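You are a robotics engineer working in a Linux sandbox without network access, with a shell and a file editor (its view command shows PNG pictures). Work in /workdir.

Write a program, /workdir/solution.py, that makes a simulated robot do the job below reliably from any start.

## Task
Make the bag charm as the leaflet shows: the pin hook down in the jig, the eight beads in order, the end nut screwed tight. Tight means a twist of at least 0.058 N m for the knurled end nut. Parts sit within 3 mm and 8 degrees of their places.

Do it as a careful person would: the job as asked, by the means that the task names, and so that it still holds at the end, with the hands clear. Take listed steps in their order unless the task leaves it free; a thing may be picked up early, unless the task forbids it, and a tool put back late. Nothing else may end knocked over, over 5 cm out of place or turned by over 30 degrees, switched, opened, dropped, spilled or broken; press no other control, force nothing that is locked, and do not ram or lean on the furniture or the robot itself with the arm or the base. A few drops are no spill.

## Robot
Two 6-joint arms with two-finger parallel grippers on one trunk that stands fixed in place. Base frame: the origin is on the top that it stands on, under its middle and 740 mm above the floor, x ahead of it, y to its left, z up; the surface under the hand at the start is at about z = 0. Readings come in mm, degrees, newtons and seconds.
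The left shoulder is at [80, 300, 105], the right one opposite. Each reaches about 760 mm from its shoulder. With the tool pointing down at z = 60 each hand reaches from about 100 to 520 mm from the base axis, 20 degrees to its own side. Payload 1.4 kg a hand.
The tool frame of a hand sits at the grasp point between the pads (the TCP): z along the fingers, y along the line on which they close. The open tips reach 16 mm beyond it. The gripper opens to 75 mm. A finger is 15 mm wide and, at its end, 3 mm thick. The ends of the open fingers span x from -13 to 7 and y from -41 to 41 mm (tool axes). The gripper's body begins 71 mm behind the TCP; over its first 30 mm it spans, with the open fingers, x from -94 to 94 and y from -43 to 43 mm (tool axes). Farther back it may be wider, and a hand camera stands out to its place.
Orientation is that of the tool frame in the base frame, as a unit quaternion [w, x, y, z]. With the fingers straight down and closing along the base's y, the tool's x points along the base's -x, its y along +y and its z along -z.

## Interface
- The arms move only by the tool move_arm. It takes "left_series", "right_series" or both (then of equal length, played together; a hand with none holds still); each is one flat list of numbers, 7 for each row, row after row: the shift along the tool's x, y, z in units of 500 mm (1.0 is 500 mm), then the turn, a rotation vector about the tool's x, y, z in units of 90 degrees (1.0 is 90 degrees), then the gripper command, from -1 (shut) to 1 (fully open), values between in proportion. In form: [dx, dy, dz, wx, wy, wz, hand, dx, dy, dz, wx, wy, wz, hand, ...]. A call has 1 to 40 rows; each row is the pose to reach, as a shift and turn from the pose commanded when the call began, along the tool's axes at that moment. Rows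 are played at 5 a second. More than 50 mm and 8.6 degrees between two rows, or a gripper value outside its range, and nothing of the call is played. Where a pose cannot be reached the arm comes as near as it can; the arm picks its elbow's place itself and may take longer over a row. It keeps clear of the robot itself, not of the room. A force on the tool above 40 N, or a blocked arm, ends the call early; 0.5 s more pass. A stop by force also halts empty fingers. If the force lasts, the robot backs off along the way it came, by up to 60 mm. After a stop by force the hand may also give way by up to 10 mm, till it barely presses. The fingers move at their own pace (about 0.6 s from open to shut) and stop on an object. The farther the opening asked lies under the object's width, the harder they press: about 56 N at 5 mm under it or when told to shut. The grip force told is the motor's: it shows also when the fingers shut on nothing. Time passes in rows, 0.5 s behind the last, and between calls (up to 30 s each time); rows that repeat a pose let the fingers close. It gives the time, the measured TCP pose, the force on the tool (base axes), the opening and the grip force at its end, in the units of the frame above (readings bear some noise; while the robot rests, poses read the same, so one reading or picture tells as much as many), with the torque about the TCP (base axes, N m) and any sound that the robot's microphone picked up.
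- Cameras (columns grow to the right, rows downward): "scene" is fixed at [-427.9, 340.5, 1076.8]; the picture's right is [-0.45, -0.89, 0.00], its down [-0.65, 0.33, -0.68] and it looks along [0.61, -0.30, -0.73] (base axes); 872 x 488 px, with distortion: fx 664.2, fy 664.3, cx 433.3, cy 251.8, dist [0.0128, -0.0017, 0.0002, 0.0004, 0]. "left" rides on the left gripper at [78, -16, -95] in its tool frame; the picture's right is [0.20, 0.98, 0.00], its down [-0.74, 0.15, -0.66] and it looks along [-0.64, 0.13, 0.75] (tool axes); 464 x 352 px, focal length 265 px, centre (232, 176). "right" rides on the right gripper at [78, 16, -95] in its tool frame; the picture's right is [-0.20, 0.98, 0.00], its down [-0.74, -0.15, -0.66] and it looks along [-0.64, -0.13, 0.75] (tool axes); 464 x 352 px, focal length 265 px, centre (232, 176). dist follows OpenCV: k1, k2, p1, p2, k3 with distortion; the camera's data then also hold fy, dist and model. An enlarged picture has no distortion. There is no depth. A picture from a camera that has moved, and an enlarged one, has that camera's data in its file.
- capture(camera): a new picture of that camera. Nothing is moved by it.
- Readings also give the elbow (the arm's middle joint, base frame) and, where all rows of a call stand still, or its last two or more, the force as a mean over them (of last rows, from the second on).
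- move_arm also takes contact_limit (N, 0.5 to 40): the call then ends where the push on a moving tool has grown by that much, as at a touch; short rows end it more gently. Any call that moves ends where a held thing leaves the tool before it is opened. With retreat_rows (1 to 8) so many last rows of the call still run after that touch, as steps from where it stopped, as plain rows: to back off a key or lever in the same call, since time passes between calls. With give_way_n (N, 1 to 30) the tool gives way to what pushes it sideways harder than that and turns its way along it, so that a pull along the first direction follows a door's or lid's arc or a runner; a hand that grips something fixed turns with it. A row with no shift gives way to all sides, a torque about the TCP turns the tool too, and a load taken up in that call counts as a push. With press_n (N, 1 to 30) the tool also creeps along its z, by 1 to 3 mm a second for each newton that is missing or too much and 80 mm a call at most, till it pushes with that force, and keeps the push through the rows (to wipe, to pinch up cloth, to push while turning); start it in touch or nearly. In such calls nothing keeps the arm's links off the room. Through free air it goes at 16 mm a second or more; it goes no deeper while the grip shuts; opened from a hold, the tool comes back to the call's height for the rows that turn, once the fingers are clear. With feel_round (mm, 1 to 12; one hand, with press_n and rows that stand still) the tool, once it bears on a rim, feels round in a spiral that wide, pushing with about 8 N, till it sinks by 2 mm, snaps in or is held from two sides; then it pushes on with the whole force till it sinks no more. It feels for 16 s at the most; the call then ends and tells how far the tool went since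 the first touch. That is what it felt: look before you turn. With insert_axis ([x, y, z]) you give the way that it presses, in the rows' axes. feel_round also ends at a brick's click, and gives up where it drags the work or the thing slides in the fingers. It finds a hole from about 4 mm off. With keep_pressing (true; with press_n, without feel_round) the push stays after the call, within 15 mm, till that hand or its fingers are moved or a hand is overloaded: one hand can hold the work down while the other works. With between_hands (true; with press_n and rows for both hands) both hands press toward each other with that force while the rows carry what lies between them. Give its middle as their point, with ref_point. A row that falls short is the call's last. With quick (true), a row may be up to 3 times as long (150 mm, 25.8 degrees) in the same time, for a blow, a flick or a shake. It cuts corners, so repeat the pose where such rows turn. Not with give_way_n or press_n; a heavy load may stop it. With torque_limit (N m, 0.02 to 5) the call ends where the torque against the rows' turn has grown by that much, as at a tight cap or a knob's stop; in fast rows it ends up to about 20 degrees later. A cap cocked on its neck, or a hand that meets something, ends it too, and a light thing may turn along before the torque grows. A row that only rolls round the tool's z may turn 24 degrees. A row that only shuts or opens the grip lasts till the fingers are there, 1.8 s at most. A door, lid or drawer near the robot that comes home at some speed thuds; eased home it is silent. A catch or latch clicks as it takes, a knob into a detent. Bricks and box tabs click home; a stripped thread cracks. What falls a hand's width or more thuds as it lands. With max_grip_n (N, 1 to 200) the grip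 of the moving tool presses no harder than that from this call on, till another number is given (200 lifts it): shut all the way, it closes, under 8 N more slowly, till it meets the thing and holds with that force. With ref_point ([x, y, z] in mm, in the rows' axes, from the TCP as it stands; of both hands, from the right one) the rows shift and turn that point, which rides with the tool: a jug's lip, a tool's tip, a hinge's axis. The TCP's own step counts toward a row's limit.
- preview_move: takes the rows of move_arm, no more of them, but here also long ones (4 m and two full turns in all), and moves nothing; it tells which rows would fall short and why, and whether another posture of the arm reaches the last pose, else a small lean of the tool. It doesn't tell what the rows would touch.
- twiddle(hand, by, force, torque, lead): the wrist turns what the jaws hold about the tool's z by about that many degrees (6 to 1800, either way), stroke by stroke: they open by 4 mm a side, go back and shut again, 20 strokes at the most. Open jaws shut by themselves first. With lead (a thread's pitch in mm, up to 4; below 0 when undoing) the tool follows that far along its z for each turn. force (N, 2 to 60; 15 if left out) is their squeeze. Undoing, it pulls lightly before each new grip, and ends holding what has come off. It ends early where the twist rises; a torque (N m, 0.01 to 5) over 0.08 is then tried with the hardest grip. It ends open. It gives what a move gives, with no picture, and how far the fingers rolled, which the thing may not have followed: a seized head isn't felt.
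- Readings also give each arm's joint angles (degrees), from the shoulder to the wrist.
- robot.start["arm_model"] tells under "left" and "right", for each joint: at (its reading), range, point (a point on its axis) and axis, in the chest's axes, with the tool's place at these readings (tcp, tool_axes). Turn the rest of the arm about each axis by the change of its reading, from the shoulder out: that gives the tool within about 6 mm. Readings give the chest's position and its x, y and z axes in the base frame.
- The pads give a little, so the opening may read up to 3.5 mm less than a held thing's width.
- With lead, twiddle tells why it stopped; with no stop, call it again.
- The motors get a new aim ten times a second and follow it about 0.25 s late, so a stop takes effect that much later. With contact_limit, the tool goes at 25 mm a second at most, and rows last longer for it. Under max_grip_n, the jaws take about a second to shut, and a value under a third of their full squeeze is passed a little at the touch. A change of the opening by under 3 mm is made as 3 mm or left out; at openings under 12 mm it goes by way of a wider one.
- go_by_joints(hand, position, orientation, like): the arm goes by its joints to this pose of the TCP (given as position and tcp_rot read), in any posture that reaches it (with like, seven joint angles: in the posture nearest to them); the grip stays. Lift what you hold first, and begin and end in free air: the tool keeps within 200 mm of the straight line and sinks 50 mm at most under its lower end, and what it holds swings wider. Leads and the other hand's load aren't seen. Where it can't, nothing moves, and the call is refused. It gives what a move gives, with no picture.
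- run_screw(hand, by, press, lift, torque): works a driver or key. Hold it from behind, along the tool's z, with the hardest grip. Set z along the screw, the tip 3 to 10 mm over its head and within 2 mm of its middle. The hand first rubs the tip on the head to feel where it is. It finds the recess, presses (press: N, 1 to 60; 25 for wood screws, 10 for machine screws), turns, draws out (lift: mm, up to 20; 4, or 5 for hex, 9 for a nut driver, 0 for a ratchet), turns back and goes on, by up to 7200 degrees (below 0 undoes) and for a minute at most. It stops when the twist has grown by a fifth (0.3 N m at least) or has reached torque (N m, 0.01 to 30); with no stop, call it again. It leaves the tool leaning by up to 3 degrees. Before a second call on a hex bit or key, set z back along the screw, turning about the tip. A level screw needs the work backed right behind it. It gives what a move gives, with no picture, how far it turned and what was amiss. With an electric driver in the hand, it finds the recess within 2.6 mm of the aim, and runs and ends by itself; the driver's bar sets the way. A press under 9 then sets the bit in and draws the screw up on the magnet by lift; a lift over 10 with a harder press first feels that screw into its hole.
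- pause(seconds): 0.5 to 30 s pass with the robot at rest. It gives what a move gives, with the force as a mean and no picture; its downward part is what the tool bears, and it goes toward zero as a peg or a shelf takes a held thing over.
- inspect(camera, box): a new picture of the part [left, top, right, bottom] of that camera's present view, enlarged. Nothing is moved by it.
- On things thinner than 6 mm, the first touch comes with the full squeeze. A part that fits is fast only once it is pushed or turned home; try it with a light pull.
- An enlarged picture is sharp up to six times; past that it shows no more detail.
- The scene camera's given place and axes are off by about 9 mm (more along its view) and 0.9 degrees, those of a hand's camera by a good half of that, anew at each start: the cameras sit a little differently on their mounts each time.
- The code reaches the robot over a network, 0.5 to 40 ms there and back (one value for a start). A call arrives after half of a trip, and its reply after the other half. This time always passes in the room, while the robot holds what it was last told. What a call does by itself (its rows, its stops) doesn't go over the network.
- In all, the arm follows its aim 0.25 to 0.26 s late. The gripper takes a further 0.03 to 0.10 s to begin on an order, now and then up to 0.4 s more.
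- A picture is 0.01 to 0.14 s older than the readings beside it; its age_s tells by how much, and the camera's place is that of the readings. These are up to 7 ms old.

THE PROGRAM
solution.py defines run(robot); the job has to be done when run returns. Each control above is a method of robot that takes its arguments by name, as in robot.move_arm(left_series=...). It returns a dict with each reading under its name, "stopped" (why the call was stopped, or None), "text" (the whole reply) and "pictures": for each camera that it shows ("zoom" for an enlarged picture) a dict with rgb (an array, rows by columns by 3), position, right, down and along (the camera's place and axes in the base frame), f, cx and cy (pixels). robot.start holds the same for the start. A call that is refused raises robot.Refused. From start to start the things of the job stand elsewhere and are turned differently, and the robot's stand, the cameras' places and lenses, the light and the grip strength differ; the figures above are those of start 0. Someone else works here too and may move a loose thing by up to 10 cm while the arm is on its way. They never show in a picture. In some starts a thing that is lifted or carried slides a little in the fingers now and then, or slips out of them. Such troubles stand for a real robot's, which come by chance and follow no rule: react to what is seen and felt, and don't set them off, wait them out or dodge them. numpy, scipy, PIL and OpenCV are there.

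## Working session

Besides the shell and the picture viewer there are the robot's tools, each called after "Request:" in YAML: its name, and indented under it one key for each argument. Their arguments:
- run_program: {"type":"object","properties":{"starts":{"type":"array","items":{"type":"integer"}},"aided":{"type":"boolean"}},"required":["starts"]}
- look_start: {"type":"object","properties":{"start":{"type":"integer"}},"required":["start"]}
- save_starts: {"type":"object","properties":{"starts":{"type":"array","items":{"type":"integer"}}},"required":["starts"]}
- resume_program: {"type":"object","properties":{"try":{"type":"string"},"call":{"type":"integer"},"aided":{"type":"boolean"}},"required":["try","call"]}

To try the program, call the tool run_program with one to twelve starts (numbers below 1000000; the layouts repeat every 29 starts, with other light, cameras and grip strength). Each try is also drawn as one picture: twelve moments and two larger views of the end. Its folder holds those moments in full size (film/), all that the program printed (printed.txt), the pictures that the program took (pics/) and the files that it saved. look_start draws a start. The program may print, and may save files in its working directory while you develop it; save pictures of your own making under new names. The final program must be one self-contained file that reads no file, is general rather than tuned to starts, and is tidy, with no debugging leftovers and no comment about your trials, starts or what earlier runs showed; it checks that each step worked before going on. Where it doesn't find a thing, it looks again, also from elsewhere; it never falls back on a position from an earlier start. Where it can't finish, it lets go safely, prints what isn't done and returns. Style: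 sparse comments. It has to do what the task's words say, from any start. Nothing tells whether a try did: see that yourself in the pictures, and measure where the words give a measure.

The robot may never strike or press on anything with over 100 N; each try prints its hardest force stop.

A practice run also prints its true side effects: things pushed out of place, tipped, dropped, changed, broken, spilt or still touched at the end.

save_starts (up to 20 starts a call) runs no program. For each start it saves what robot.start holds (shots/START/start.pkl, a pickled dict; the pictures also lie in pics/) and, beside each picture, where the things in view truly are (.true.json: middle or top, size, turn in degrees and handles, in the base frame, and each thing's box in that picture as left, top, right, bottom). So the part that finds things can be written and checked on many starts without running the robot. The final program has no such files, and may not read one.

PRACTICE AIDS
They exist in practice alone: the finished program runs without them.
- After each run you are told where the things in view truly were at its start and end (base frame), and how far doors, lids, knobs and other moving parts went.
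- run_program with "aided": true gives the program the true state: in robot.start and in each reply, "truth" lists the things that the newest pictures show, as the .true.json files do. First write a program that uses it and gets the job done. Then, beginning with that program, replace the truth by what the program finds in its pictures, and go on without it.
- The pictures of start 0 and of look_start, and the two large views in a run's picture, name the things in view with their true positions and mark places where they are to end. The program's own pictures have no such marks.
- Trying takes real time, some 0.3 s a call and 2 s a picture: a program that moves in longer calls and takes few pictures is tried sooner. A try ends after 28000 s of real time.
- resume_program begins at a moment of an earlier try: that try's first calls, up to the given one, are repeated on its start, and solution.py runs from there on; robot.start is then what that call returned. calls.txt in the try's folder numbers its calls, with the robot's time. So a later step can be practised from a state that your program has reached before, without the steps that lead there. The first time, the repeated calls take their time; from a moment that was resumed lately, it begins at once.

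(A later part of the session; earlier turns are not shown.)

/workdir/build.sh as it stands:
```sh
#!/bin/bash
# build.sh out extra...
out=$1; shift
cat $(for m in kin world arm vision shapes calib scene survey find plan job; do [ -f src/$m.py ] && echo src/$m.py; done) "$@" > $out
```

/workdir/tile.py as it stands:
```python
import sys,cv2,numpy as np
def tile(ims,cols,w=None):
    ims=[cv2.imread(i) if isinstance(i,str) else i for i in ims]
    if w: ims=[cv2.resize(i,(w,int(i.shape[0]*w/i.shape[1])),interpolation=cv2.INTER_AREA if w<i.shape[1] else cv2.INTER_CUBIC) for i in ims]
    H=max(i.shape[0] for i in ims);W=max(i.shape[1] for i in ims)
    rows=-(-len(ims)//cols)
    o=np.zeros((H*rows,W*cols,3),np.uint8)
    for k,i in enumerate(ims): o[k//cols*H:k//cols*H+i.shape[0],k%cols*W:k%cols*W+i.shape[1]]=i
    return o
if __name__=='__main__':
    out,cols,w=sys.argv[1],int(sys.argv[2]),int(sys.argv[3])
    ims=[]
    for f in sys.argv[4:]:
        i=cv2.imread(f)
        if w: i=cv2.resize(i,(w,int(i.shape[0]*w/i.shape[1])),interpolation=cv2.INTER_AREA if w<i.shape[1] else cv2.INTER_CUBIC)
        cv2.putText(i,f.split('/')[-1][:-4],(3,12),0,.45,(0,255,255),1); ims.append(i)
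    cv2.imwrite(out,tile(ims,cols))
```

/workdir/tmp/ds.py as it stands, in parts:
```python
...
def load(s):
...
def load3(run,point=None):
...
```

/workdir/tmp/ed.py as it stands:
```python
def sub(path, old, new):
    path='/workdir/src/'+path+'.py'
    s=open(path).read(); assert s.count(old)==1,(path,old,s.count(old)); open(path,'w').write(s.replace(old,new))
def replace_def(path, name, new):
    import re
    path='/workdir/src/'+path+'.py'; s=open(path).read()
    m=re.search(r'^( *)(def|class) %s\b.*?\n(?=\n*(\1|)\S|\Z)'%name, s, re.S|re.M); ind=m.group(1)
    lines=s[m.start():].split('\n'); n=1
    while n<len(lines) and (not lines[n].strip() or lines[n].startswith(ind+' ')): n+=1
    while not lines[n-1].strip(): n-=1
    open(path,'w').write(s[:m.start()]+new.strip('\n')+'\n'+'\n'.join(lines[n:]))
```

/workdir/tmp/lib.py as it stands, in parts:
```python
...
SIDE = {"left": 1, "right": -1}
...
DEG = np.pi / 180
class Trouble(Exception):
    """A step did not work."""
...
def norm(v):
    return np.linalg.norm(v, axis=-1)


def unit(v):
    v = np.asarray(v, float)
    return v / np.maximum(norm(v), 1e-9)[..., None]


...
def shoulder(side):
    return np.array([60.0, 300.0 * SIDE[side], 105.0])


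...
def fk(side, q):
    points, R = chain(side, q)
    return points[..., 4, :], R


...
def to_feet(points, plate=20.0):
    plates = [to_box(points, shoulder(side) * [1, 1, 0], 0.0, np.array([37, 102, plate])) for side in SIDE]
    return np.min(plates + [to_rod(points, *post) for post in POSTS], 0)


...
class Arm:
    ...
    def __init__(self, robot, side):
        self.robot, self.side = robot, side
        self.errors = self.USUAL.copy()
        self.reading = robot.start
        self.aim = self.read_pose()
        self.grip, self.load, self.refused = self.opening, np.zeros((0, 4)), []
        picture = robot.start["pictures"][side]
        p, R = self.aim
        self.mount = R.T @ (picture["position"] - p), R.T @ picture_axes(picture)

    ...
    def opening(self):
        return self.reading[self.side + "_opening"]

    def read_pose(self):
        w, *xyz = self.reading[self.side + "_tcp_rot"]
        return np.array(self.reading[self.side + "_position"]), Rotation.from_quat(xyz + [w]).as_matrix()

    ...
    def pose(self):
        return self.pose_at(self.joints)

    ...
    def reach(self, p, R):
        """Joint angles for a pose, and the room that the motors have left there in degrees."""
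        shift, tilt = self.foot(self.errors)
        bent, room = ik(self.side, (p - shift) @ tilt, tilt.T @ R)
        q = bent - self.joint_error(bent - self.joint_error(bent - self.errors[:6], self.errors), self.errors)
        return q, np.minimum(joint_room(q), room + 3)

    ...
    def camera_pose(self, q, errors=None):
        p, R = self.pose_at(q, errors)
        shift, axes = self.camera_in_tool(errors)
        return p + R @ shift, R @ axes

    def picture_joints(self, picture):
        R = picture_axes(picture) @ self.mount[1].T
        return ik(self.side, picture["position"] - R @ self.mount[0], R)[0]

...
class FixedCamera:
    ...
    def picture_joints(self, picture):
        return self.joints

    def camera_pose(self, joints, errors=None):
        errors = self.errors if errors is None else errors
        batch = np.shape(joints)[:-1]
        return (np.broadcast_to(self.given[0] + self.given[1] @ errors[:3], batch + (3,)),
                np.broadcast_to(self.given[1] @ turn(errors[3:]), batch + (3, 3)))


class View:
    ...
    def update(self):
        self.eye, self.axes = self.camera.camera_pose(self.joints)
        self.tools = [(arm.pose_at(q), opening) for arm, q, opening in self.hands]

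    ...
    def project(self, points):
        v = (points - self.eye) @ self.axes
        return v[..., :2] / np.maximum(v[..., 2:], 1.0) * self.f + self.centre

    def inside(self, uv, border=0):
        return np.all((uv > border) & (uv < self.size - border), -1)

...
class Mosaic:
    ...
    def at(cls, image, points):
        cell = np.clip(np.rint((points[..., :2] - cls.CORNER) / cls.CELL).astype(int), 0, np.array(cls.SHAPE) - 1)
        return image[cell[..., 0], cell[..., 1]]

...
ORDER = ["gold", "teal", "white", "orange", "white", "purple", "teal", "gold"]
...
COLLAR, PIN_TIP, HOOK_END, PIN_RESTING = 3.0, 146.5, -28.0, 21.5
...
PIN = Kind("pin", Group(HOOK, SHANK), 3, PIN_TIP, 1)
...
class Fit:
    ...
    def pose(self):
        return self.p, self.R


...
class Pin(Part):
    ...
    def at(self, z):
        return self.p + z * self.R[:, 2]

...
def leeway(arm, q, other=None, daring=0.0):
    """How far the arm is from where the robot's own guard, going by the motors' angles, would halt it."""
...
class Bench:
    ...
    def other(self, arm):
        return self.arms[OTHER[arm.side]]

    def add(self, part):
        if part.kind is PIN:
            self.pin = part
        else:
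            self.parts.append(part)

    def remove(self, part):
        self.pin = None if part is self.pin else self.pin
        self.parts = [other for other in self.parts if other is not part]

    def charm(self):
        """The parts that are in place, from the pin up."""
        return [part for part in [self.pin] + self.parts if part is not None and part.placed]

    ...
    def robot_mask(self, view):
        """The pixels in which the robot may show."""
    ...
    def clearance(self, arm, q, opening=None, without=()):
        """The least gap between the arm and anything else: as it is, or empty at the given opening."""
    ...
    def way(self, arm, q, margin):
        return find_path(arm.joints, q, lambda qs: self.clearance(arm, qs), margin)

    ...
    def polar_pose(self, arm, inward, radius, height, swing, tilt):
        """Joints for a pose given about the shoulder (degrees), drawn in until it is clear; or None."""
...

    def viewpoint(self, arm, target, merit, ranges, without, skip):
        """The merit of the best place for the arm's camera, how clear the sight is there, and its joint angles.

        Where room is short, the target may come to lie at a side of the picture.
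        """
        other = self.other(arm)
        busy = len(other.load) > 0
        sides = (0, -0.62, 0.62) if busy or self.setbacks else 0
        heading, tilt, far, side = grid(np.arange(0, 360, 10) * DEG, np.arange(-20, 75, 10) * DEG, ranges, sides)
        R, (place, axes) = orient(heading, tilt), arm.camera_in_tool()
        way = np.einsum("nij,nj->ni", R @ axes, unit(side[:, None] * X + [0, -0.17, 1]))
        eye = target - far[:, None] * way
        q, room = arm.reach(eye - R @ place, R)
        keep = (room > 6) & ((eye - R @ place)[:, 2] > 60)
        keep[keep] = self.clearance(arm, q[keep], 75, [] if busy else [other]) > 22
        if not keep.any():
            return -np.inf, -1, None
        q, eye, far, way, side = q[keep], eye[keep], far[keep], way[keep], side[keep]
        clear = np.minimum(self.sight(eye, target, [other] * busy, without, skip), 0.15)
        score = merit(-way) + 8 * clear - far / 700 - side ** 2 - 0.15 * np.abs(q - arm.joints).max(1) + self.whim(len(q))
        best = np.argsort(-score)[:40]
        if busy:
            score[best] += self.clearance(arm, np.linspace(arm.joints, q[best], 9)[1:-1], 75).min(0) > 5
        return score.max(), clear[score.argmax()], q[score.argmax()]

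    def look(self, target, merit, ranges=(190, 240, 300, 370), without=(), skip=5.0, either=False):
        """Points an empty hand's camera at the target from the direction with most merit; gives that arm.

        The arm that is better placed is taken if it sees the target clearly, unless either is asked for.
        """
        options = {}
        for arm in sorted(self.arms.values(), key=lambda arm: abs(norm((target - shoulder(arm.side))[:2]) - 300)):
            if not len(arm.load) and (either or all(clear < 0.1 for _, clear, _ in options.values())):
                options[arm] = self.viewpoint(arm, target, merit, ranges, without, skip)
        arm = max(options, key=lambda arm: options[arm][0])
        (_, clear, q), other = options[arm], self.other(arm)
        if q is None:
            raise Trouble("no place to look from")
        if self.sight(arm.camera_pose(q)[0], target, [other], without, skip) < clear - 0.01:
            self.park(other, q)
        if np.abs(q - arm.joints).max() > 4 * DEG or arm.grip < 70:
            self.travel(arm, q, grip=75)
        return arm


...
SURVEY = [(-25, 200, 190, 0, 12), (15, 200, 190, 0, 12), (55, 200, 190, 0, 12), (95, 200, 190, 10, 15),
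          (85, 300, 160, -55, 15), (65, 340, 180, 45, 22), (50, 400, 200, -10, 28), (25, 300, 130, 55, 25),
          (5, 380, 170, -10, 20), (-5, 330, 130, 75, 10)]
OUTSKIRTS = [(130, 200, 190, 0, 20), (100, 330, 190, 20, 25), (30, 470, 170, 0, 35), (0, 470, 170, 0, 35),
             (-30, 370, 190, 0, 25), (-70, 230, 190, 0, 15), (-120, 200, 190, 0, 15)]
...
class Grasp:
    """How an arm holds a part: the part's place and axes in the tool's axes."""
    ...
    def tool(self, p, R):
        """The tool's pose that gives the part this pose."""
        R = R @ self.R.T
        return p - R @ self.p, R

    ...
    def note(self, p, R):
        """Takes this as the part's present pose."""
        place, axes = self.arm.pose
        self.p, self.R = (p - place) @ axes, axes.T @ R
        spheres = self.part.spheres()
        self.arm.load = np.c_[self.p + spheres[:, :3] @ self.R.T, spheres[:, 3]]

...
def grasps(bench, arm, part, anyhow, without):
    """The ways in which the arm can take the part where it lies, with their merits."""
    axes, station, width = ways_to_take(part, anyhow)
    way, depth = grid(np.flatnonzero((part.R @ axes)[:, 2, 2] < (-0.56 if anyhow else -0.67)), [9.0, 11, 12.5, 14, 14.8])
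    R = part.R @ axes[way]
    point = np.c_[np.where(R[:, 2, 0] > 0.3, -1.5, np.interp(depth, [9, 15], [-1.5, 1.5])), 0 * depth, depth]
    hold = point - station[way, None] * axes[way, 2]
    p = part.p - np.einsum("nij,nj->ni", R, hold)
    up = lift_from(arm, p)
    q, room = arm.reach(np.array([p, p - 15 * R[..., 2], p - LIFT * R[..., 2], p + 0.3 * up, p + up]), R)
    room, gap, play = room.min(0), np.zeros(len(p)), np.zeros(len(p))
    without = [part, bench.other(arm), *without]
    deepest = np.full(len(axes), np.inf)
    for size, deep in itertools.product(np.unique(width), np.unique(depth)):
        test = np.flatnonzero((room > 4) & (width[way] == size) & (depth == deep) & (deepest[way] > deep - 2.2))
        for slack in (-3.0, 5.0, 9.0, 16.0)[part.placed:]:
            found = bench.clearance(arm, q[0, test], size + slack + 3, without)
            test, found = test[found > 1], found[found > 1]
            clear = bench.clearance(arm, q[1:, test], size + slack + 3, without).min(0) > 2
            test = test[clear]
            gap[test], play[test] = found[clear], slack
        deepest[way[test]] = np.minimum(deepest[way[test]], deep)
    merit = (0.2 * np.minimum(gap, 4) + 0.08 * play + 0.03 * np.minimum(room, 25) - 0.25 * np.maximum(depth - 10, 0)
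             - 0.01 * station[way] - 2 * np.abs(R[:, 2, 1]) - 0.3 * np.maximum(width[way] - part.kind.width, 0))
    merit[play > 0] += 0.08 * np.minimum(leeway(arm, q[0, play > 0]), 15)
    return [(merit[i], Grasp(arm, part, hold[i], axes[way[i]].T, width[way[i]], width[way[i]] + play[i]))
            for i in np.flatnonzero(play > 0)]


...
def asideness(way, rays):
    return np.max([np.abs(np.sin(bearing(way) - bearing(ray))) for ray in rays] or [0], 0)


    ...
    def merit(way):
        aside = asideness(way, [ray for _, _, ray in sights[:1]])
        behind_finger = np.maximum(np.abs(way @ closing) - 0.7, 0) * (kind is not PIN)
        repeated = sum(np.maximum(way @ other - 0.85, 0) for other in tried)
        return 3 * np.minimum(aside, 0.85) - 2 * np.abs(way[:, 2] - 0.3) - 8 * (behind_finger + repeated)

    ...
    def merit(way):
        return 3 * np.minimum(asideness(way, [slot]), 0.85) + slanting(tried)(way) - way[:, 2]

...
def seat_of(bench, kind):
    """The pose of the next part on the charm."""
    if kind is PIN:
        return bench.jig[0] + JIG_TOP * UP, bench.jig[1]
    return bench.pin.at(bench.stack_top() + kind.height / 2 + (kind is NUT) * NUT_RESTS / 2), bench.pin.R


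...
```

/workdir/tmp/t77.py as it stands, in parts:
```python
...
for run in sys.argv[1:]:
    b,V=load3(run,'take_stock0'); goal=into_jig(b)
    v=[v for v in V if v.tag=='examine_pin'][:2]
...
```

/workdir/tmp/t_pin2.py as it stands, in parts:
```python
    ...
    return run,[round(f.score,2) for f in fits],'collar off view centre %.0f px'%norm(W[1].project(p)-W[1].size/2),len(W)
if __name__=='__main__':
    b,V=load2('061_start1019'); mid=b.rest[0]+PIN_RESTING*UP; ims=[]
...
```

View /workdir/tmp/o.png

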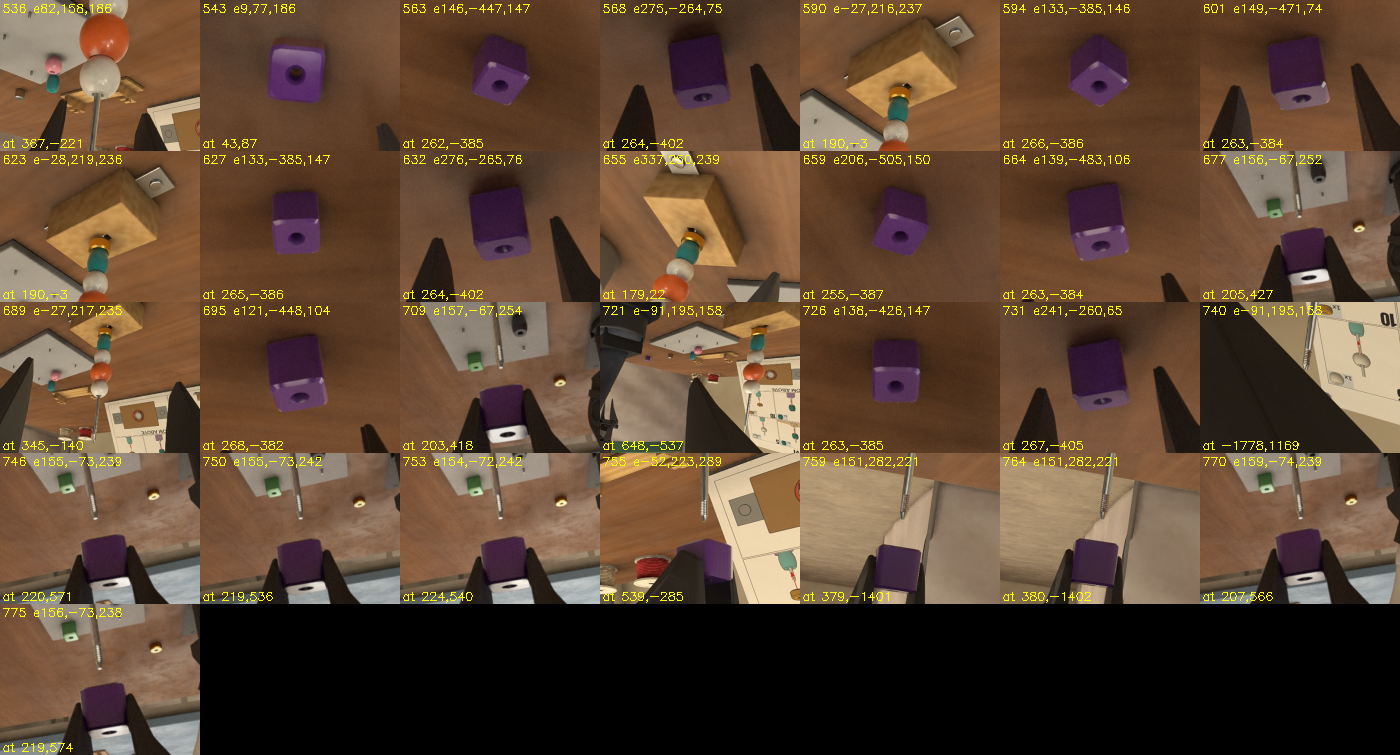

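```bash
cd /workdir && sed -n '/checkpoint stand_pin/,$p' runs/066_start1026/out.txt | cut -c1-260 | head -120
```

```text
 275 c198 checkpoint stand_pin1
 275 c198 STEP thread white
 278 c200  examine(white@[698.8 -62.   19. ] z[0. 0. 1.]) -> True
 278 c200  plan(white@[699.5 -56.    9. ] z[0. 0. 1.]) -> grasp(right hp[-0.5  0.  11. ] axis[-0.71  0.   -0.71] open36)
 281 c203   refit(white@[699.5 -56.    9. ] z[0. 0. 1.] (v123)) -> None
 283 c206       go right [682.7 -60.1  27. ] err [-0.3  0.   0.2] F [-7.6, -3.7, -1.5] open 36.0
 284 c207   refit(white@[700.4 -53.8   9. ] z[-0. -0.  1.] (v123,v124)) -> None
 287 c211    TEXT move_arm stops so far: 1, the hardest at 46 N | stopped in row 2 (right hand): the force on the tool passed its limit at 46 N (the readings are from after the stop); the commanded pose is now the measured one
 287 c211  take(grasp(right hp[-0.5  0.  11. ] axis[-0.71  0.   -0.71] open36)) TROUBLE stopped in row 2 (right hand): the force on the tool passed its limit at 46 N (the readings are from after the stop); the commanded pose is now the measured one
 287 c211 MISHAP thread stopped in row 2 (right hand): the force on the tool passed its limit at 46 N (the readings are from after the stop); the commanded pose is now the measured one
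 287 c211 STEP traced
 288 c213    TEXT move_arm stops so far: 1, the hardest at 46 N
 288 c213   let_go() -> None
 289 c214    TEXT move_arm stops so far: 1, the hardest at 46 N
 289 c214   park(left) -> None
 292 c215    TEXT move_arm stops so far: 1, the hardest at 46 N
 292 c215   park(right) -> None
 295 c216    TEXT move_arm stops so far: 1, the hardest at 46 N
 296 c217    TEXT move_arm stops so far: 1, the hardest at 46 N
 297 c219    stance(1.80) -> ([351.46 -15.67  33.22],arr)
 297 c219   straighten() -> None
 297 c219  recover() -> None
 298 c220 TRUTH charm [350 -20  93] y180 t0
 298 c220 checkpoint traced1
 298 c220 STEP thread white
 299 c221    TEXT move_arm stops so far: 1, the hardest at 46 N
 300 c222  examine(white@[701.8 -53.   10.3] z[-0. -0.  1.]) -> True
 300 c222  plan(white@[698.8 -56.7   9. ] z[0. 0. 1.]) -> grasp(right hp[-0.5  0.  11. ] axis[-0.71  0.   -0.71] open36)
 302 c223    TEXT move_arm stops so far: 1, the hardest at 46 N
 302 c224    TEXT move_arm stops so far: 1, the hardest at 46 N
 303 c225   refit(white@[698.8 -56.7   9. ] z[0. 0. 1.] (v128)) -> None
 304 c226    TEXT move_arm stops so far: 1, the hardest at 46 N
 304 c227    TEXT move_arm stops so far: 1, the hardest at 46 N
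 305 c228    TEXT move_arm stops so far: 1, the hardest at 46 N
 305 c228       go right [682.  -61.5  27. ] err [-1.6 -1.4 -4.8] F [6.5, 2.4, 0.3] open 36.0
 305 c229   refit(white@[699.  -53.5   9. ] z[-0. -0.  1.] (v128,v129)) -> None
 306 c230    TEXT move_arm stops so far: 1, the hardest at 46 N
 306 c231    TEXT pause stops so far: 1, the hardest at 46 N
 308 c232    TEXT move_arm stops so far: 2, the hardest at 46 N | stopped in row 2 (right hand): the force on the tool passed its limit at 40 N (the readings are from after the stop); the commanded pose is now the measured one
 308 c232  take(grasp(right hp[-0.5  0.  11. ] axis[-0.71  0.   -0.71] open36)) TROUBLE stopped in row 2 (right hand): the force on the tool passed its limit at 40 N (the readings are from after the stop); the commanded pose is now the measured one
 308 c232 MISHAP thread stopped in row 2 (right hand): the force on the tool passed its limit at 40 N (the readings are from after the stop); the commanded pose is now the measured one
 308 c232 STEP traced
 308 c234    TEXT move_arm stops so far: 2, the hardest at 46 N
 308 c234   let_go() -> None
 308 c234   park(left) -> None
 312 c235    TEXT move_arm stops so far: 2, the hardest at 46 N
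 312 c235   park(right) -> None
 314 c236    TEXT move_arm stops so far: 2, the hardest at 46 N
 315 c237    TEXT move_arm stops so far: 2, the hardest at 46 N
 316 c239    stance(1.80) -> ([351.55 -15.64  33.12],arr)
 316 c239   straighten() -> None
 316 c239  recover() -> None
 317 c240 TRUTH charm [350 -20  93] y180 t0
 317 c240 checkpoint traced1
 317 c240 STEP thread white
 319 c241    TEXT move_arm stops so far: 2, the hardest at 46 N
 320 c242  examine(white@[701.6 -55.6  11.3] z[-0. -0.  1.]) -> True
 320 c242  plan(white@[700.5 -56.8   9. ] z[0. 0. 1.]) -> grasp(right hp[ 1.  0. 14.] axis[-0.71  0.   -0.71] open36)
 322 c243    TEXT move_arm stops so far: 2, the hardest at 46 N
 323 c244    TEXT move_arm stops so far: 2, the hardest at 46 N
 323 c245   refit(white@[700.5 -56.8   9. ] z[0. 0. 1.] (v133)) -> None
 324 c246    TEXT move_arm stops so far: 2, the hardest at 46 N
 324 c247    TEXT move_arm stops so far: 2, the hardest at 46 N
 324 c247       go right [683.4 -64.1  30.2] err [ 0.2 -0.4 -0.1] F [-9.8, -3.6, -0.7] open 36.0
 325 c248   refit(white@[700.3 -53.7   9. ] z[-0. -0.  1.] (v133,v134)) -> None
 325 c248  take(grasp(right hp[ 1.  0. 14.] axis[-0.71  0.   -0.71] open36)) TROUBLE a pose is out of reach
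 325 c248 MISHAP thread a pose is out of reach
 325 c248 STEP traced
 326 c250    TEXT move_arm stops so far: 2, the hardest at 46 N
 326 c250   let_go() -> None
 326 c250   park(left) -> None
 328 c251    TEXT move_arm stops so far: 2, the hardest at 46 N
 328 c251   park(right) -> None
 331 c252    TEXT move_arm stops so far: 2, the hardest at 46 N
 331 c253    TEXT move_arm stops so far: 2, the hardest at 46 N
 332 c255    stance(1.80) -> ([351.55 -16.07  33.48],arr)
 332 c255   straighten() -> None
 332 c255  recover() -> None
 333 c256 TRUTH charm [350 -20  93] y180 t0
 333 c256 checkpoint traced1
 333 c256 STEP thread white
 334 c257    TEXT move_arm stops so far: 2, the hardest at 46 N
 337 c259    TEXT move_arm stops so far: 2, the hardest at 46 N
 340 c261    TEXT move_arm stops so far: 2, the hardest at 46 N
 340 c262  examine(white@[703.8 -52.5  10.7] z[-0. -0.  1.]) -> True
 341 c262  plan(white@[709.7 -49.5   9. ] z[ 0. -0.  1.]) -> None
 341 c262   handy_way(left [295.64 190.12   0.  ] white@[709.7 -49.5   9. ] z[ 0. -0.  1.]) -> ([ 0.91 -0.42 -0.  ],1.00)
 341 c262   handy_way(right [ 398.29 -176.87    0.  ] white@[709.7 -49.5   9. ] z[ 0. -0.  1.]) -> ([ 0.94  0.34 -0.  ],1.00)
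 344 c262   plan(white@[709.7 -49.5   9. ] z[ 0. -0.  1.]) -> grasp(right hp[ 0.2  0.  12.5] axis[-0.75 -0.   -0.66] open36)
 347 c263    TEXT move_arm stops so far: 2, the hardest at 46 N
 348 c264    TEXT move_arm stops so far: 2, the hardest at 46 N
 349 c265    refit(white@[709.7 -49.5   9. ] z[ 0. -0.  1.] (v140)) TROUBLE the white part is not where it was
 349 c265   take(grasp(right hp[ 0.2  0.  12.5] axis[-0.75 -0.   -0.66] open36) None) TROUBLE the white part is not where it was
 349 c265  restage(white@[709.7 -49.5   9. ] z[ 0. -0.  1.]) TROUBLE the white part is not where it was
 349 c265 MISHAP thread the white part is not where it was
 349 c265 STEP traced
 349 c265   let_go() -> None
 349 c265   park(left) -> None
 352 c266    TEXT move_arm stops so far: 2, the hardest at 46 N
 352 c266   park(right) -> None
 355 c267    TEXT move_arm stops so far: 2, the hardest at 46 N
 355 c268    TEXT move_arm stops so far: 2, the hardest at 46 N
 356 c270    stance(1.80) -> ([351.61 -16.03  33.52],arr)
 356 c270   straighten() -> None
 356 c270  recover() -> None
 357 c271 TRUTH charm [350 -20  93] y180 t0
 357 c271 checkpoint traced1
 357 c271 STEP thread white
 360 c272    TEXT move_arm stops so far: 2, the hardest at 46 N
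 360 c273  examine(white@[709.7 -49.5   9. ] z[ 0. -0.  1.]) -> True
 361 c273  plan(white@[699.9 -55.2   9. ] z[0. 0. 1.]) -> grasp(right hp[-0.5  0.  11. ] axis[-0.71  0.   -0.71] open36)
 363 c274    TEXT move_arm stops so far: 2, the hardest at 46 N
 364 c275    TEXT move_arm stops so far: 2, the hardest at 46 N
 364 c276   refit(white@[699.9 -55.2   9. ] z[0. 0. 1.] (v144)) -> None
 365 c277    TEXT move_arm stops so far: 2, the hardest at 46 N
 366 c278    TEXT move_arm stops so far: 2, the hardest at 46 N
 366 c279    TEXT move_arm stops so far: 2, the hardest at 46 N
 366 c279       go right [681.4 -60.2  27. ] err [-1.1 -0.2 -1.2] F [7.9, 3.2, 0.7] open 36.0
 367 c280   refit(white@[699.2 -54.5   9. ] z[-0. -0.  1.] (v144,v145)) -> None
 367 c281    TEXT move_arm stops so far: 2, the hardest at 46 N
```

```bash
cd /workdir && sed -n '/checkpoint stand_pin/,$p' runs/066_start1026/out.txt | grep -v "TEXT.*N$\|park\|stance\|straighten\|let_go\|TRUTH\|checkpoint\|recover\|STEP\|MISHAP" | cut -c1-200 | sed -n '36,75p'; cat > tmp/u5.py <<'E'
from ds import *
for d in sorted(glob.glob('/workdir/runs/0[3-6]*_start*/log.pkl')):
    name=d.split('/')[-2]; s=int(name.split('start')[1])
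    if s%29!=11: continue
    try: b,V=load3(name.replace('start',''),'take_stock0')
    except Exception as e: print(name,e); continue
    for part in [p for p in b.parts if p.p[0]>650]:
        part.p[2]=part.kind.height/2
        for side,arm in b.arms.items():
            for anyhow in (False,True):
                G=sorted(grasps(b,arm,part,anyhow,()),key=lambda o:-o[0])
                if not G: continue
                E=np.array([arm.reach(*g.tool(*part.pose))[0][2]/DEG for m,g in G]); i=E.argmax()
                t=lambda g: (np.arccos(-g.tool(*part.pose)[1][2,2])/DEG).round()
                print(name,part.kind.name,part.p.round(),side,anyhow,len(G),'best merit %.2f elbow %.0f tilt %.0f d%.0f'%(G[0][0],E[0],t(G[0][1]),G[0][1].p[2]),'| max elbow %.0f merit %.2f tilt %.0f d%.0f open %.0f'%(E[i],G[i][0],t(G[i][1]),G[i][1].p[2],G[i][1].opening))
E
python tmp/u5.py
```

```text
 371 c285    TEXT move_arm stops so far: 4, the hardest at 46 N | stopped in row 2 (right hand): the force on the tool passed its limit at 40 N (the readings are from after the stop); the commanded po
 371 c285  take(grasp(right hp[-0.5  0.  11. ] axis[-0.71  0.   -0.71] open36)) TROUBLE stopped in row 2 (right hand): the force on the tool passed its limit at 40 N (the readings are from after the s
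 383 c295  examine(white@[700.9 -54.1  11.4] z[-0. -0.  1.]) -> True
 383 c295  plan(white@[697.2 -55.2   9. ] z[0. 0. 1.]) -> grasp(right hp[-0.5  0.  11. ] axis[-0.71  0.   -0.71] open36)
 386 c298   refit(white@[697.2 -55.2   9. ] z[0. 0. 1.] (v149)) -> None
 388 c301       go right [682.9 -63.9  27. ] err [-0.5 -1.1 -1.6] F [11.9, 4.5, 0.0] open 36.0
 389 c302   refit(white@[700.1 -56.5   9. ] z[-0. -0.  1.] (v149,v150)) -> None
 389 c302  take(grasp(right hp[-0.5  0.  11. ] axis[-0.71  0.   -0.71] open36)) TROUBLE a pose is out of reach
 402 c312  examine(white@[701.8 -55.6  11.4] z[-0. -0.  1.]) -> True
 402 c312  plan(white@[698.6 -57.1   9. ] z[-0. -0.  1.]) -> grasp(right hp[-0.5  0.  11. ] axis[-0.71  0.   -0.71] open36)
 406 c315   refit(white@[698.6 -57.1   9. ] z[-0. -0.  1.] (v154)) -> None
 408 c318       go right [681.1 -62.3  27. ] err [-1.1  0.1 -1.7] F [5.6, 2.1, 0.6] open 36.0
 408 c319   refit(white@[698.8 -56.1   9. ] z[-0. -0.  1.] (v154,v155)) -> None
 408 c319  take(grasp(right hp[-0.5  0.  11. ] axis[-0.71  0.   -0.71] open36)) TROUBLE a pose is out of reach
 425 c333  examine(white@[701.  -53.9  10.6] z[-0. -0.  1.]) -> True
 425 c333  plan(white@[705.5 -51.1   9. ] z[-0.  0.  1.]) -> None
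 425 c333   handy_way(left [295.64 190.12   0.  ] white@[705.5 -51.1   9. ] z[-0.  0.  1.]) -> ([ 0.91 -0.42 -0.  ],1.00)
 425 c333   handy_way(right [ 398.29 -176.87    0.  ] white@[705.5 -51.1   9. ] z[-0.  0.  1.]) -> ([ 0.94  0.34 -0.  ],1.00)
 429 c333   plan(white@[705.5 -51.1   9. ] z[-0.  0.  1.]) -> grasp(right hp[-0.5  0.  11. ] axis[-0.74  0.   -0.68] open36)
 433 c336    refit(white@[705.5 -51.1   9. ] z[-0.  0.  1.] (v161)) -> None
 435 c339       go right [679.8 -63.6  27.8] err [0.3 0.5 0.3] F [3.0, 1.1, 1.4] open 36.0
 436 c340    refit(white@[697.8 -56.1  10.6] z[-0.  0.  1.] (v161,v162)) -> None
 438 c343       go right [692.1 -59.4  17.2] err [-0.  -0.  -0.6] F [-6.5, -2.4, -0.1] open 36.0
 440 c344       shut right 25 -> 18.8
 442 c346   take(grasp(right hp[-0.5  0.  11. ] axis[-0.74  0.   -0.68] open36) None) -> None
 445 c347    carry(grasp(right hp[-0.7  0.3 10.5] axis[-0.74  0.   -0.67] open36)) -> (arr,[ 398.29 -176.87   10.74])
 448 c349       go right [ 390.6 -175.2   17.6] err [1.3 0.4 0.1] F [-1.2, 1.3, 2.6] open 18.6
 450 c352   put_down(grasp(right hp[-0.7  0.3 10.5] axis[-0.74  0.   -0.67] open36)) -> None
 450 c352  restage(white@[705.5 -51.1   9. ] z[-0.  0.  1.]) -> None
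 453 c355  examine(white@[ 398.3 -176.9   10.7] z[ 0.04 -0.01  1.  ]) -> True
 456 c355  plan(white@[ 400.4 -176.3    9. ] z[0. 0. 1.]) -> grasp(right hp[-0.5  0.  11. ] axis[-0.64  0.   -0.77] open36)
 462 c358   refit(white@[ 400.4 -176.3    9. ] z[0. 0. 1.] (v164)) -> None
 464 c361       go right [ 386.2 -167.    28.6] err [-0.3 -0.1 -1.3] F [-0.8, 0.3, -0.4] open 36.0
 464 c362   refit(white@[ 400.4 -176.5    9. ] z[-0. -0.  1.] (v164,v165)) -> None
 466 c364       go right [ 393.9 -172.1   17.7] err [-0.5 -0.3 -0.2] F [-1.4, -0.4, 2.5] open 36.0
 468 c365       shut right 25 -> 19.4
 470 c367  take(grasp(right hp[-0.5  0.  11. ] axis[-0.64  0.   -0.77] open36)) -> None
 473 c368  carry(grasp(right hp[-0.3 -0.3 11. ] axis[-0.65  0.   -0.76] open36)) -> (arr,[351.52 -15.79  88.57])
 475 c370       go right [344.3 -16.7 209.3] err [ 0.2 -0.4 -0.5] F [-0.2, 0.7, 0.9] open 19.4
 476 c371    spot_held(v166 grasp(right hp[-0.3 -0.3 11. ] axis[-0.65  0.   -0.76] open36) (([351.74 -16.23 200.53],arr)) True) -> fit([352.7 -15.1 200.8] z[ 0.03 -0.01  1.  ] s0.46 e19 sh0.91)
045_start214 orange [691.  42.  12.] left True 18 best merit 1.50 elbow 28 tilt 50 d15 | max elbow 41 merit 0.81 tilt 51 d15 open 34
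045_start214 white [690. -61.   9.] right False 10 best merit 3.02 elbow 42 tilt 45 d11 | max elbow 42 merit 2.97 tilt 45 d12 open 36
045_start214 white [690. -61.   9.] right True 312 best merit 3.23 elbow 50 tilt 48 d11 | max elbow 63 merit 1.30 tilt 52 d15 open 29
046_start243 orange [697.  42.  12.] left True 7 best merit 0.71 elbow 38 tilt 51 d15 | max elbow 38 merit 0.71 tilt 51 d15 open 34
046_start243 white [697. -61.   9.] right False 8 best merit 2.92 elbow 38 tilt 45 d11 | max elbow 39 merit 2.87 tilt 45 d12 open 36
046_start243 white [697. -61.   9.] right True 295 best merit 3.19 elbow 48 tilt 48 d11 | max elbow 61 merit 1.30 tilt 52 d15 open 29
050_start243 list index out of range
053_start330 orange [695.  43.  12.] left True 14 best merit 0.72 elbow 38 tilt 51 d15 | max elbow 38 merit 0.72 tilt 51 d15 open 34
053_start330 white [699. -61.   9.] right False 6 best merit 2.78 elbow 34 tilt 45 d11 | max elbow 34 merit 2.73 tilt 45 d12 open 36
053_start330 white [699. -61.   9.] right True 272 best merit 3.10 elbow 48 tilt 49 d12 | max elbow 59 merit 1.30 tilt 52 d15 open 29
066_start1026 orange [695.  44.  12.] left True 16 best merit 0.74 elbow 39 tilt 51 d15 | max elbow 39 merit 0.74 tilt 51 d15 open 34
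066_start1026 white [699. -62.   9.] right False 6 best merit 2.83 elbow 35 tilt 45 d11 | max elbow 36 merit 2.78 tilt 45 d12 open 36
066_start1026 white [699. -62.   9.] right True 287 best merit 3.12 elbow 45 tilt 48 d11 | max elbow 59 merit 1.30 tilt 52 d15 open 29
```

```bash
cd /workdir && cat > tmp/e62.py <<'E'
import sys; sys.path.insert(0,'/workdir/tmp')
from ed import *
sub('plan','''    room, gap, play = room.min(0), np.zeros(len(p)), np.zeros(len(p))
''','''    bend, gap, play = q[0, :, 2] / DEG, np.zeros(len(p)), np.zeros(len(p))
    room = np.where(anyhow | (bend > 44), room.min(0), 0)   # near full stretch the arm is unsteady
''')
sub('plan','''    merit[play > 0] += 0.08 * np.minimum(leeway(arm, q[0, play > 0]), 15)
''','''    merit[play > 0] += 0.08 * (np.minimum(leeway(arm, q[0, play > 0]), 15) + np.minimum(bend[play > 0] - 48, 0))
''')
E
python tmp/e62.py; ./build.sh tmp/lib.py; cat > tmp/u6.py <<'E'
from ds import *
import re
b,V=load3('066_1027','take_stock0')
d='/workdir/runs/065_start1027'
def pic(n):
    p=glob.glob(d+'/pics/%03d_*.json'%n); return json.load(open(p[0])) if p else None
for n in range(560,745):
    j=pic(n)
    if j: print(n,np.round(j['position']),end='; ')
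E
python tmp/u6.py
```

```text
563 [ 147. -447.  148.]; 566 [ 273. -246.  107.]; 568 [ 276. -265.   76.]; 578 [159. -67. 255.]; 590 [-28. 217. 237.]; 591 [-28. 217. 237.]; 594 [ 134. -385.  147.]; 597 [ 141. -486.  105.]; 601 [ 150. -472.   75.]; 612 [158. -67. 254.]; 623 [-28. 219. 236.]; 624 [-28. 219. 236.]; 627 [ 134. -385.  148.]; 630 [ 275. -248.  107.]; 632 [ 277. -266.   76.]; 644 [159. -67. 255.]; 655 [338. 250. 239.]; 656 [338. 250. 239.]; 659 [ 206. -505.  150.]; 661 [ 143. -344.  147.]; 664 [ 139. -483.  106.]; 666 [ 150. -470.   74.]; 677 [157. -67. 253.]; 688 [-28. 218. 236.]; 689 [-28. 218. 236.]; 692 [ 188. -265.  128.]; 695 [ 122. -448.  105.]; 699 [ 135. -439.   74.]; 709 [157. -68. 255.]; 720 [-92. 195. 158.]; 721 [-92. 195. 158.]; 724 [ 141. -249.  158.]; 726 [ 139. -427.  147.]; 729 [ 233. -241.   94.]; 731 [ 241. -260.   65.]; 739 [158. -71. 244.]; 740 [-92. 195. 158.]; 742 [-52. 223. 290.]; 
```

```bash
cd /workdir && cat > tmp/u6.py <<'E'
from ds import *
b,V=load3('066_1027','take_stock0')
d='/workdir/runs/065_start1027'
def pic(n):
    p=glob.glob(d+'/pics/%03d_*.json'%n); j=json.load(open(p[0])); j['position']=np.array(j['position']); return j
def put(arm,q,opening=None):
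    p,R=fk(arm.side,q); x,y,z,w=Rotation.from_matrix(R).as_quat()
    arm.reading=dict(arm.reading); arm.reading.update({arm.side+'_position':p,arm.side+'_tcp_rot':[w,x,y,z]}); arm.aim=(p,R)
    if opening: arm.reading[arm.side+'_opening']=opening; arm.grip=opening
L,R=b.arms['left'],b.arms['right']
b.pin=Pin(seat_of(b,PIN)); b.pin.placed=True
for name in ORDER[:5]:
    part=next(p for p in b.parts if p.kind.name==name and not p.placed); b.remove(part); part.p,part.R=seat_of(b,part.kind); part.placed=True; b.add(part)
cube=next(p for p in b.parts if p.kind.name=='purple'); b.remove(cube)
put(R,R.picture_joints(pic(578)),17.); print('right',(R.joints/DEG).round())
g=Grasp(R,cube,np.zeros(3),np.eye(3),17,30); g.note(b.pin.at(PIN_TIP+20),b.pin.R)
middle=b.pin.at(PIN_TIP+4); eye=R.camera_pose(R.joints)[0]; ray=unit(eye-middle); closing=R.pose[1][:,1]
def merit(way):
    aside = asideness(way, [ray]); behind=np.maximum(np.abs(way @ closing) - 0.7, 0); rep=np.maximum(way@ray-.85,0)
    return 3 * np.minimum(aside, 0.85) - 2 * np.abs(way[:, 2] - 0.3) - 8 * (behind + rep)
starts={'park':L.joints,'590':L.picture_joints(pic(590)),'655':L.picture_joints(pic(655))}
if __name__=='__main__':
  for n,q0 in starts.items():
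    put(L,q0,75.)
    t=time.time(); m,clear,q=b.viewpoint(L,middle,merit,(190,240,300,370,440),b.charm(),12.)
    print(n,(q0/DEG).round(),'clear0 %.0f'%b.clearance(L,q0),'-> merit %.2f'%m,clear,(q/DEG).round(),'eye',L.camera_pose(q)[0].round(),'gap %.0f'%b.clearance(L,q),'%.0fs'%(time.time()-t))
    print('   line',b.clearance(L,np.linspace(q0,q,15)).round())
    for margin in (22,17.6,11):
        t=time.time(); w=b.way(L,q,margin); print('   ',margin,w and len(w),'%.0fs'%(time.time()-t))
        if w: break
E
python tmp/u6.py
```

```text
right [ 68.   5.  82.  63. -12. -17.]
park [-137.  -31.  127.   81.   -9. -108.] clear0 34 -> merit 3.43 0.15 [-125.  -30.   97.   78.  -28.  -40.] eye [-36. 229. 287.] gap 35 0s
   line [34. 44. 53. 61. 58. 53. 49. 45. 42. 40. 38. 36. 35. 35. 35.]
    22 2 0s
590 [-103.  -37.  114.   79.  -23.  -51.] clear0 -68 -> merit 2.55 0.15 [-125.  -30.   97.   78.  -28.  -40.] eye [-36. 229. 287.] gap 35 0s
   line [ -68.  -65.  -85. -102. -112. -115. -111. -100.  -82.  -61.  -35.   -7.   23.   34.   35.]
    22 4 0s
655 [-27.   6.  85.  79.  19.  71.] clear0 -58 -> merit 2.32 0.15 [-125.  -30.   97.   78.  -28.  -40.] eye [-36. 229. 287.] gap 35 0s
   line [ -58. -203. -272. -302. -363. -418. -395. -344. -297. -285. -227. -145.  -74.   -2.   35.]
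    22 None 20s
    17.6 None 23s
    11 None 23s
```

```bash
cd /workdir && cat > tmp/e63.py <<'E'
import sys; sys.path.insert(0,'/workdir/tmp')
from ed import *
sub('scene','''    def viewpoint(self, arm, target, merit, ranges, without, skip):
        """The merit of the best place for the arm's camera, how clear the sight is there, and its joint angles.

        Where room is short, the target may come to lie at a side of the picture.
        """
''','''    def viewpoint(self, arm, target, merit, ranges, without, skip, ease=1):
        """The merit of the best place for the arm's camera, how clear the sight is there, and its joint angles.

        Where room is short, the target may come to lie at a side of the picture.
        Beside a busy arm, a straight way to the place adds ease to its merit.
        """
''')
sub('scene','''        best = np.argsort(-score)[:40]
        if busy:
            score[best] += self.clearance(arm, np.linspace(arm.joints, q[best], 9)[1:-1], 75).min(0) > 5
''','''        best = np.argsort(-score)[:40 * ease]
        if busy:
            score[best] += ease * (self.clearance(arm, np.linspace(arm.joints, q[best], 9)[1:-1], 75).min(0) > 5)
''')
sub('scene','''            raise Trouble("no place to look from")
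''','''            raise Trouble("no place to look from")
        if len(other.load) and not self.way(arm, q, 11.0):
            _, clear, q = self.viewpoint(arm, target, merit, ranges, without, skip, 9)
''')
E
python tmp/e63.py; ./build.sh tmp/lib.py; cat > tmp/u7.py <<'E'
from u6 import *
for pose in ((-60,190),(-80,190),(-30,190),(0,190),(30,190)):
    q0=b.polar_pose(L,pose[0],pose[1],190,0,15)
    if q0 is None: continue
    put(L,q0,75.)
    for ease in (1,9):
        t=time.time(); m,clear,q=b.viewpoint(L,middle,merit,(190,240,300,370,440),b.charm(),12.,ease)
        eye=L.camera_pose(q)[0]
        w=b.way(L,q,11)
        print(pose,ease,'-> merit %.2f'%m,round(clear,2),(q/DEG).round(),'eye',eye.round(),'aside %.2f'%asideness(unit(eye-middle),[ray]),'way',w and len(w),'%.0fs'%(time.time()-t))
E
python tmp/u7.py; cat > tmp/u8.py <<'E'
from ds import *
from u6 import put
b,V=load3('066_1027','take_stock0')
b.leaflet=(np.array([1500.,0,0]),-np.pi/2); b.jig=None; b.boards=[]; b.parts=[]; b.rest=None; b.clutter=b.clutter*0+99
x,y=np.meshgrid(np.arange(-200,800,10.),np.arange(-800,800,10.),indexing='ij'); P=np.dstack([x,y,0*x+9])
def cover(arm,pose):
    put(b.other(arm),b.polar_pose(b.other(arm),-60,190,190,0,15),75.)
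    q=b.polar_pose(arm,*pose)
    if q is None: return None
    put(arm,q,75.)
    pic=dict(b.robot.start['pictures'][arm.side]); eye,axes=arm.camera_pose(q)
    v=V[9 if arm.side=='left' else 56]; v=[u for u in V if u.camera is arm and u.f<300][0]
    v.joints=q; v.hands=[(a,a.joints,75.) for a in b.arms.values()]; v.update()
    m=b.robot_mask(v); uv=v.project(P.reshape(-1,3)).reshape(x.shape+(2,)); d=norm(P-v.eye)
    ok=v.inside(uv,12)&((P-v.eye)@v.axes[:,2]>50)&((v.eye[2]-9)/d>0.45)&(d<520)
    ok[ok]=~cv2.dilate(m.astype(np.uint8),np.ones((13,13)))[tuple(uv[ok].astype(int).T[::-1])].astype(bool)
    return ok
def total(poses): return sum(c.astype(int) for arm in b.arms.values() for pose in poses for c in [cover(arm,pose)] if c is not None)
reach=(np.minimum(*[norm(P-shoulder(s)) for s in SIDE])<720)&(to_feet(P)>8)
def paint(c):
    im=np.zeros(x.shape+(3,),np.uint8); im[reach]=(0,0,255); im[reach&(c==1)]=(0,200,255); im[reach&(c>1)]=(0,160,0)
    im[(x%100==0)|(y%100==0)]//=2; im[(x==0)|(y==0)]=255
    return cv2.resize(im[::-1,::-1],None,fx=4,fy=4,interpolation=cv2.INTER_NEAREST)
if __name__=='__main__':
    cv2.imwrite('tmp/o.png',np.hstack([paint(total(SURVEY)),paint(total(SURVEY+OUTSKIRTS))]))
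E
python tmp/u8.py
```

```text
right [ 68.   5.  82.  63. -12. -17.]
(-60, 190) 1 -> merit 2.11 0.15 [-125.  -30.   97.   78.  -28.  -40.] eye [-36. 229. 287.] aside 0.82 way None 12s
(-60, 190) 9 -> merit 9.81 0.15 [-18. -55. 127.  58.  23.  20.] eye [117. 279. 198.] aside 0.34 way 2 0s
(-80, 190) 1 -> merit 2.06 0.15 [-125.  -30.   97.   78.  -28.  -40.] eye [-36. 229. 287.] aside 0.82 way None 11s
(-80, 190) 9 -> merit 9.76 0.15 [-18. -55. 127.  58.  23.  20.] eye [117. 279. 198.] aside 0.34 way 2 0s
(-30, 190) 1 -> merit 2.20 0.15 [-125.  -30.   97.   78.  -28.  -40.] eye [-36. 229. 287.] aside 0.82 way 4 11s
(-30, 190) 9 -> merit 9.89 0.15 [-18. -55. 127.  58.  23.  20.] eye [117. 279. 198.] aside 0.34 way 2 0s
(0, 190) 1 -> merit 2.28 0.15 [-125.  -30.   97.   78.  -28.  -40.] eye [-36. 229. 287.] aside 0.82 way None 10s
(0, 190) 9 -> merit 9.94 0.15 [-18. -55. 127.  58.  23.  20.] eye [117. 279. 198.] aside 0.34 way 2 0s
right [ 68.   5.  82.  63. -12. -17.]
```

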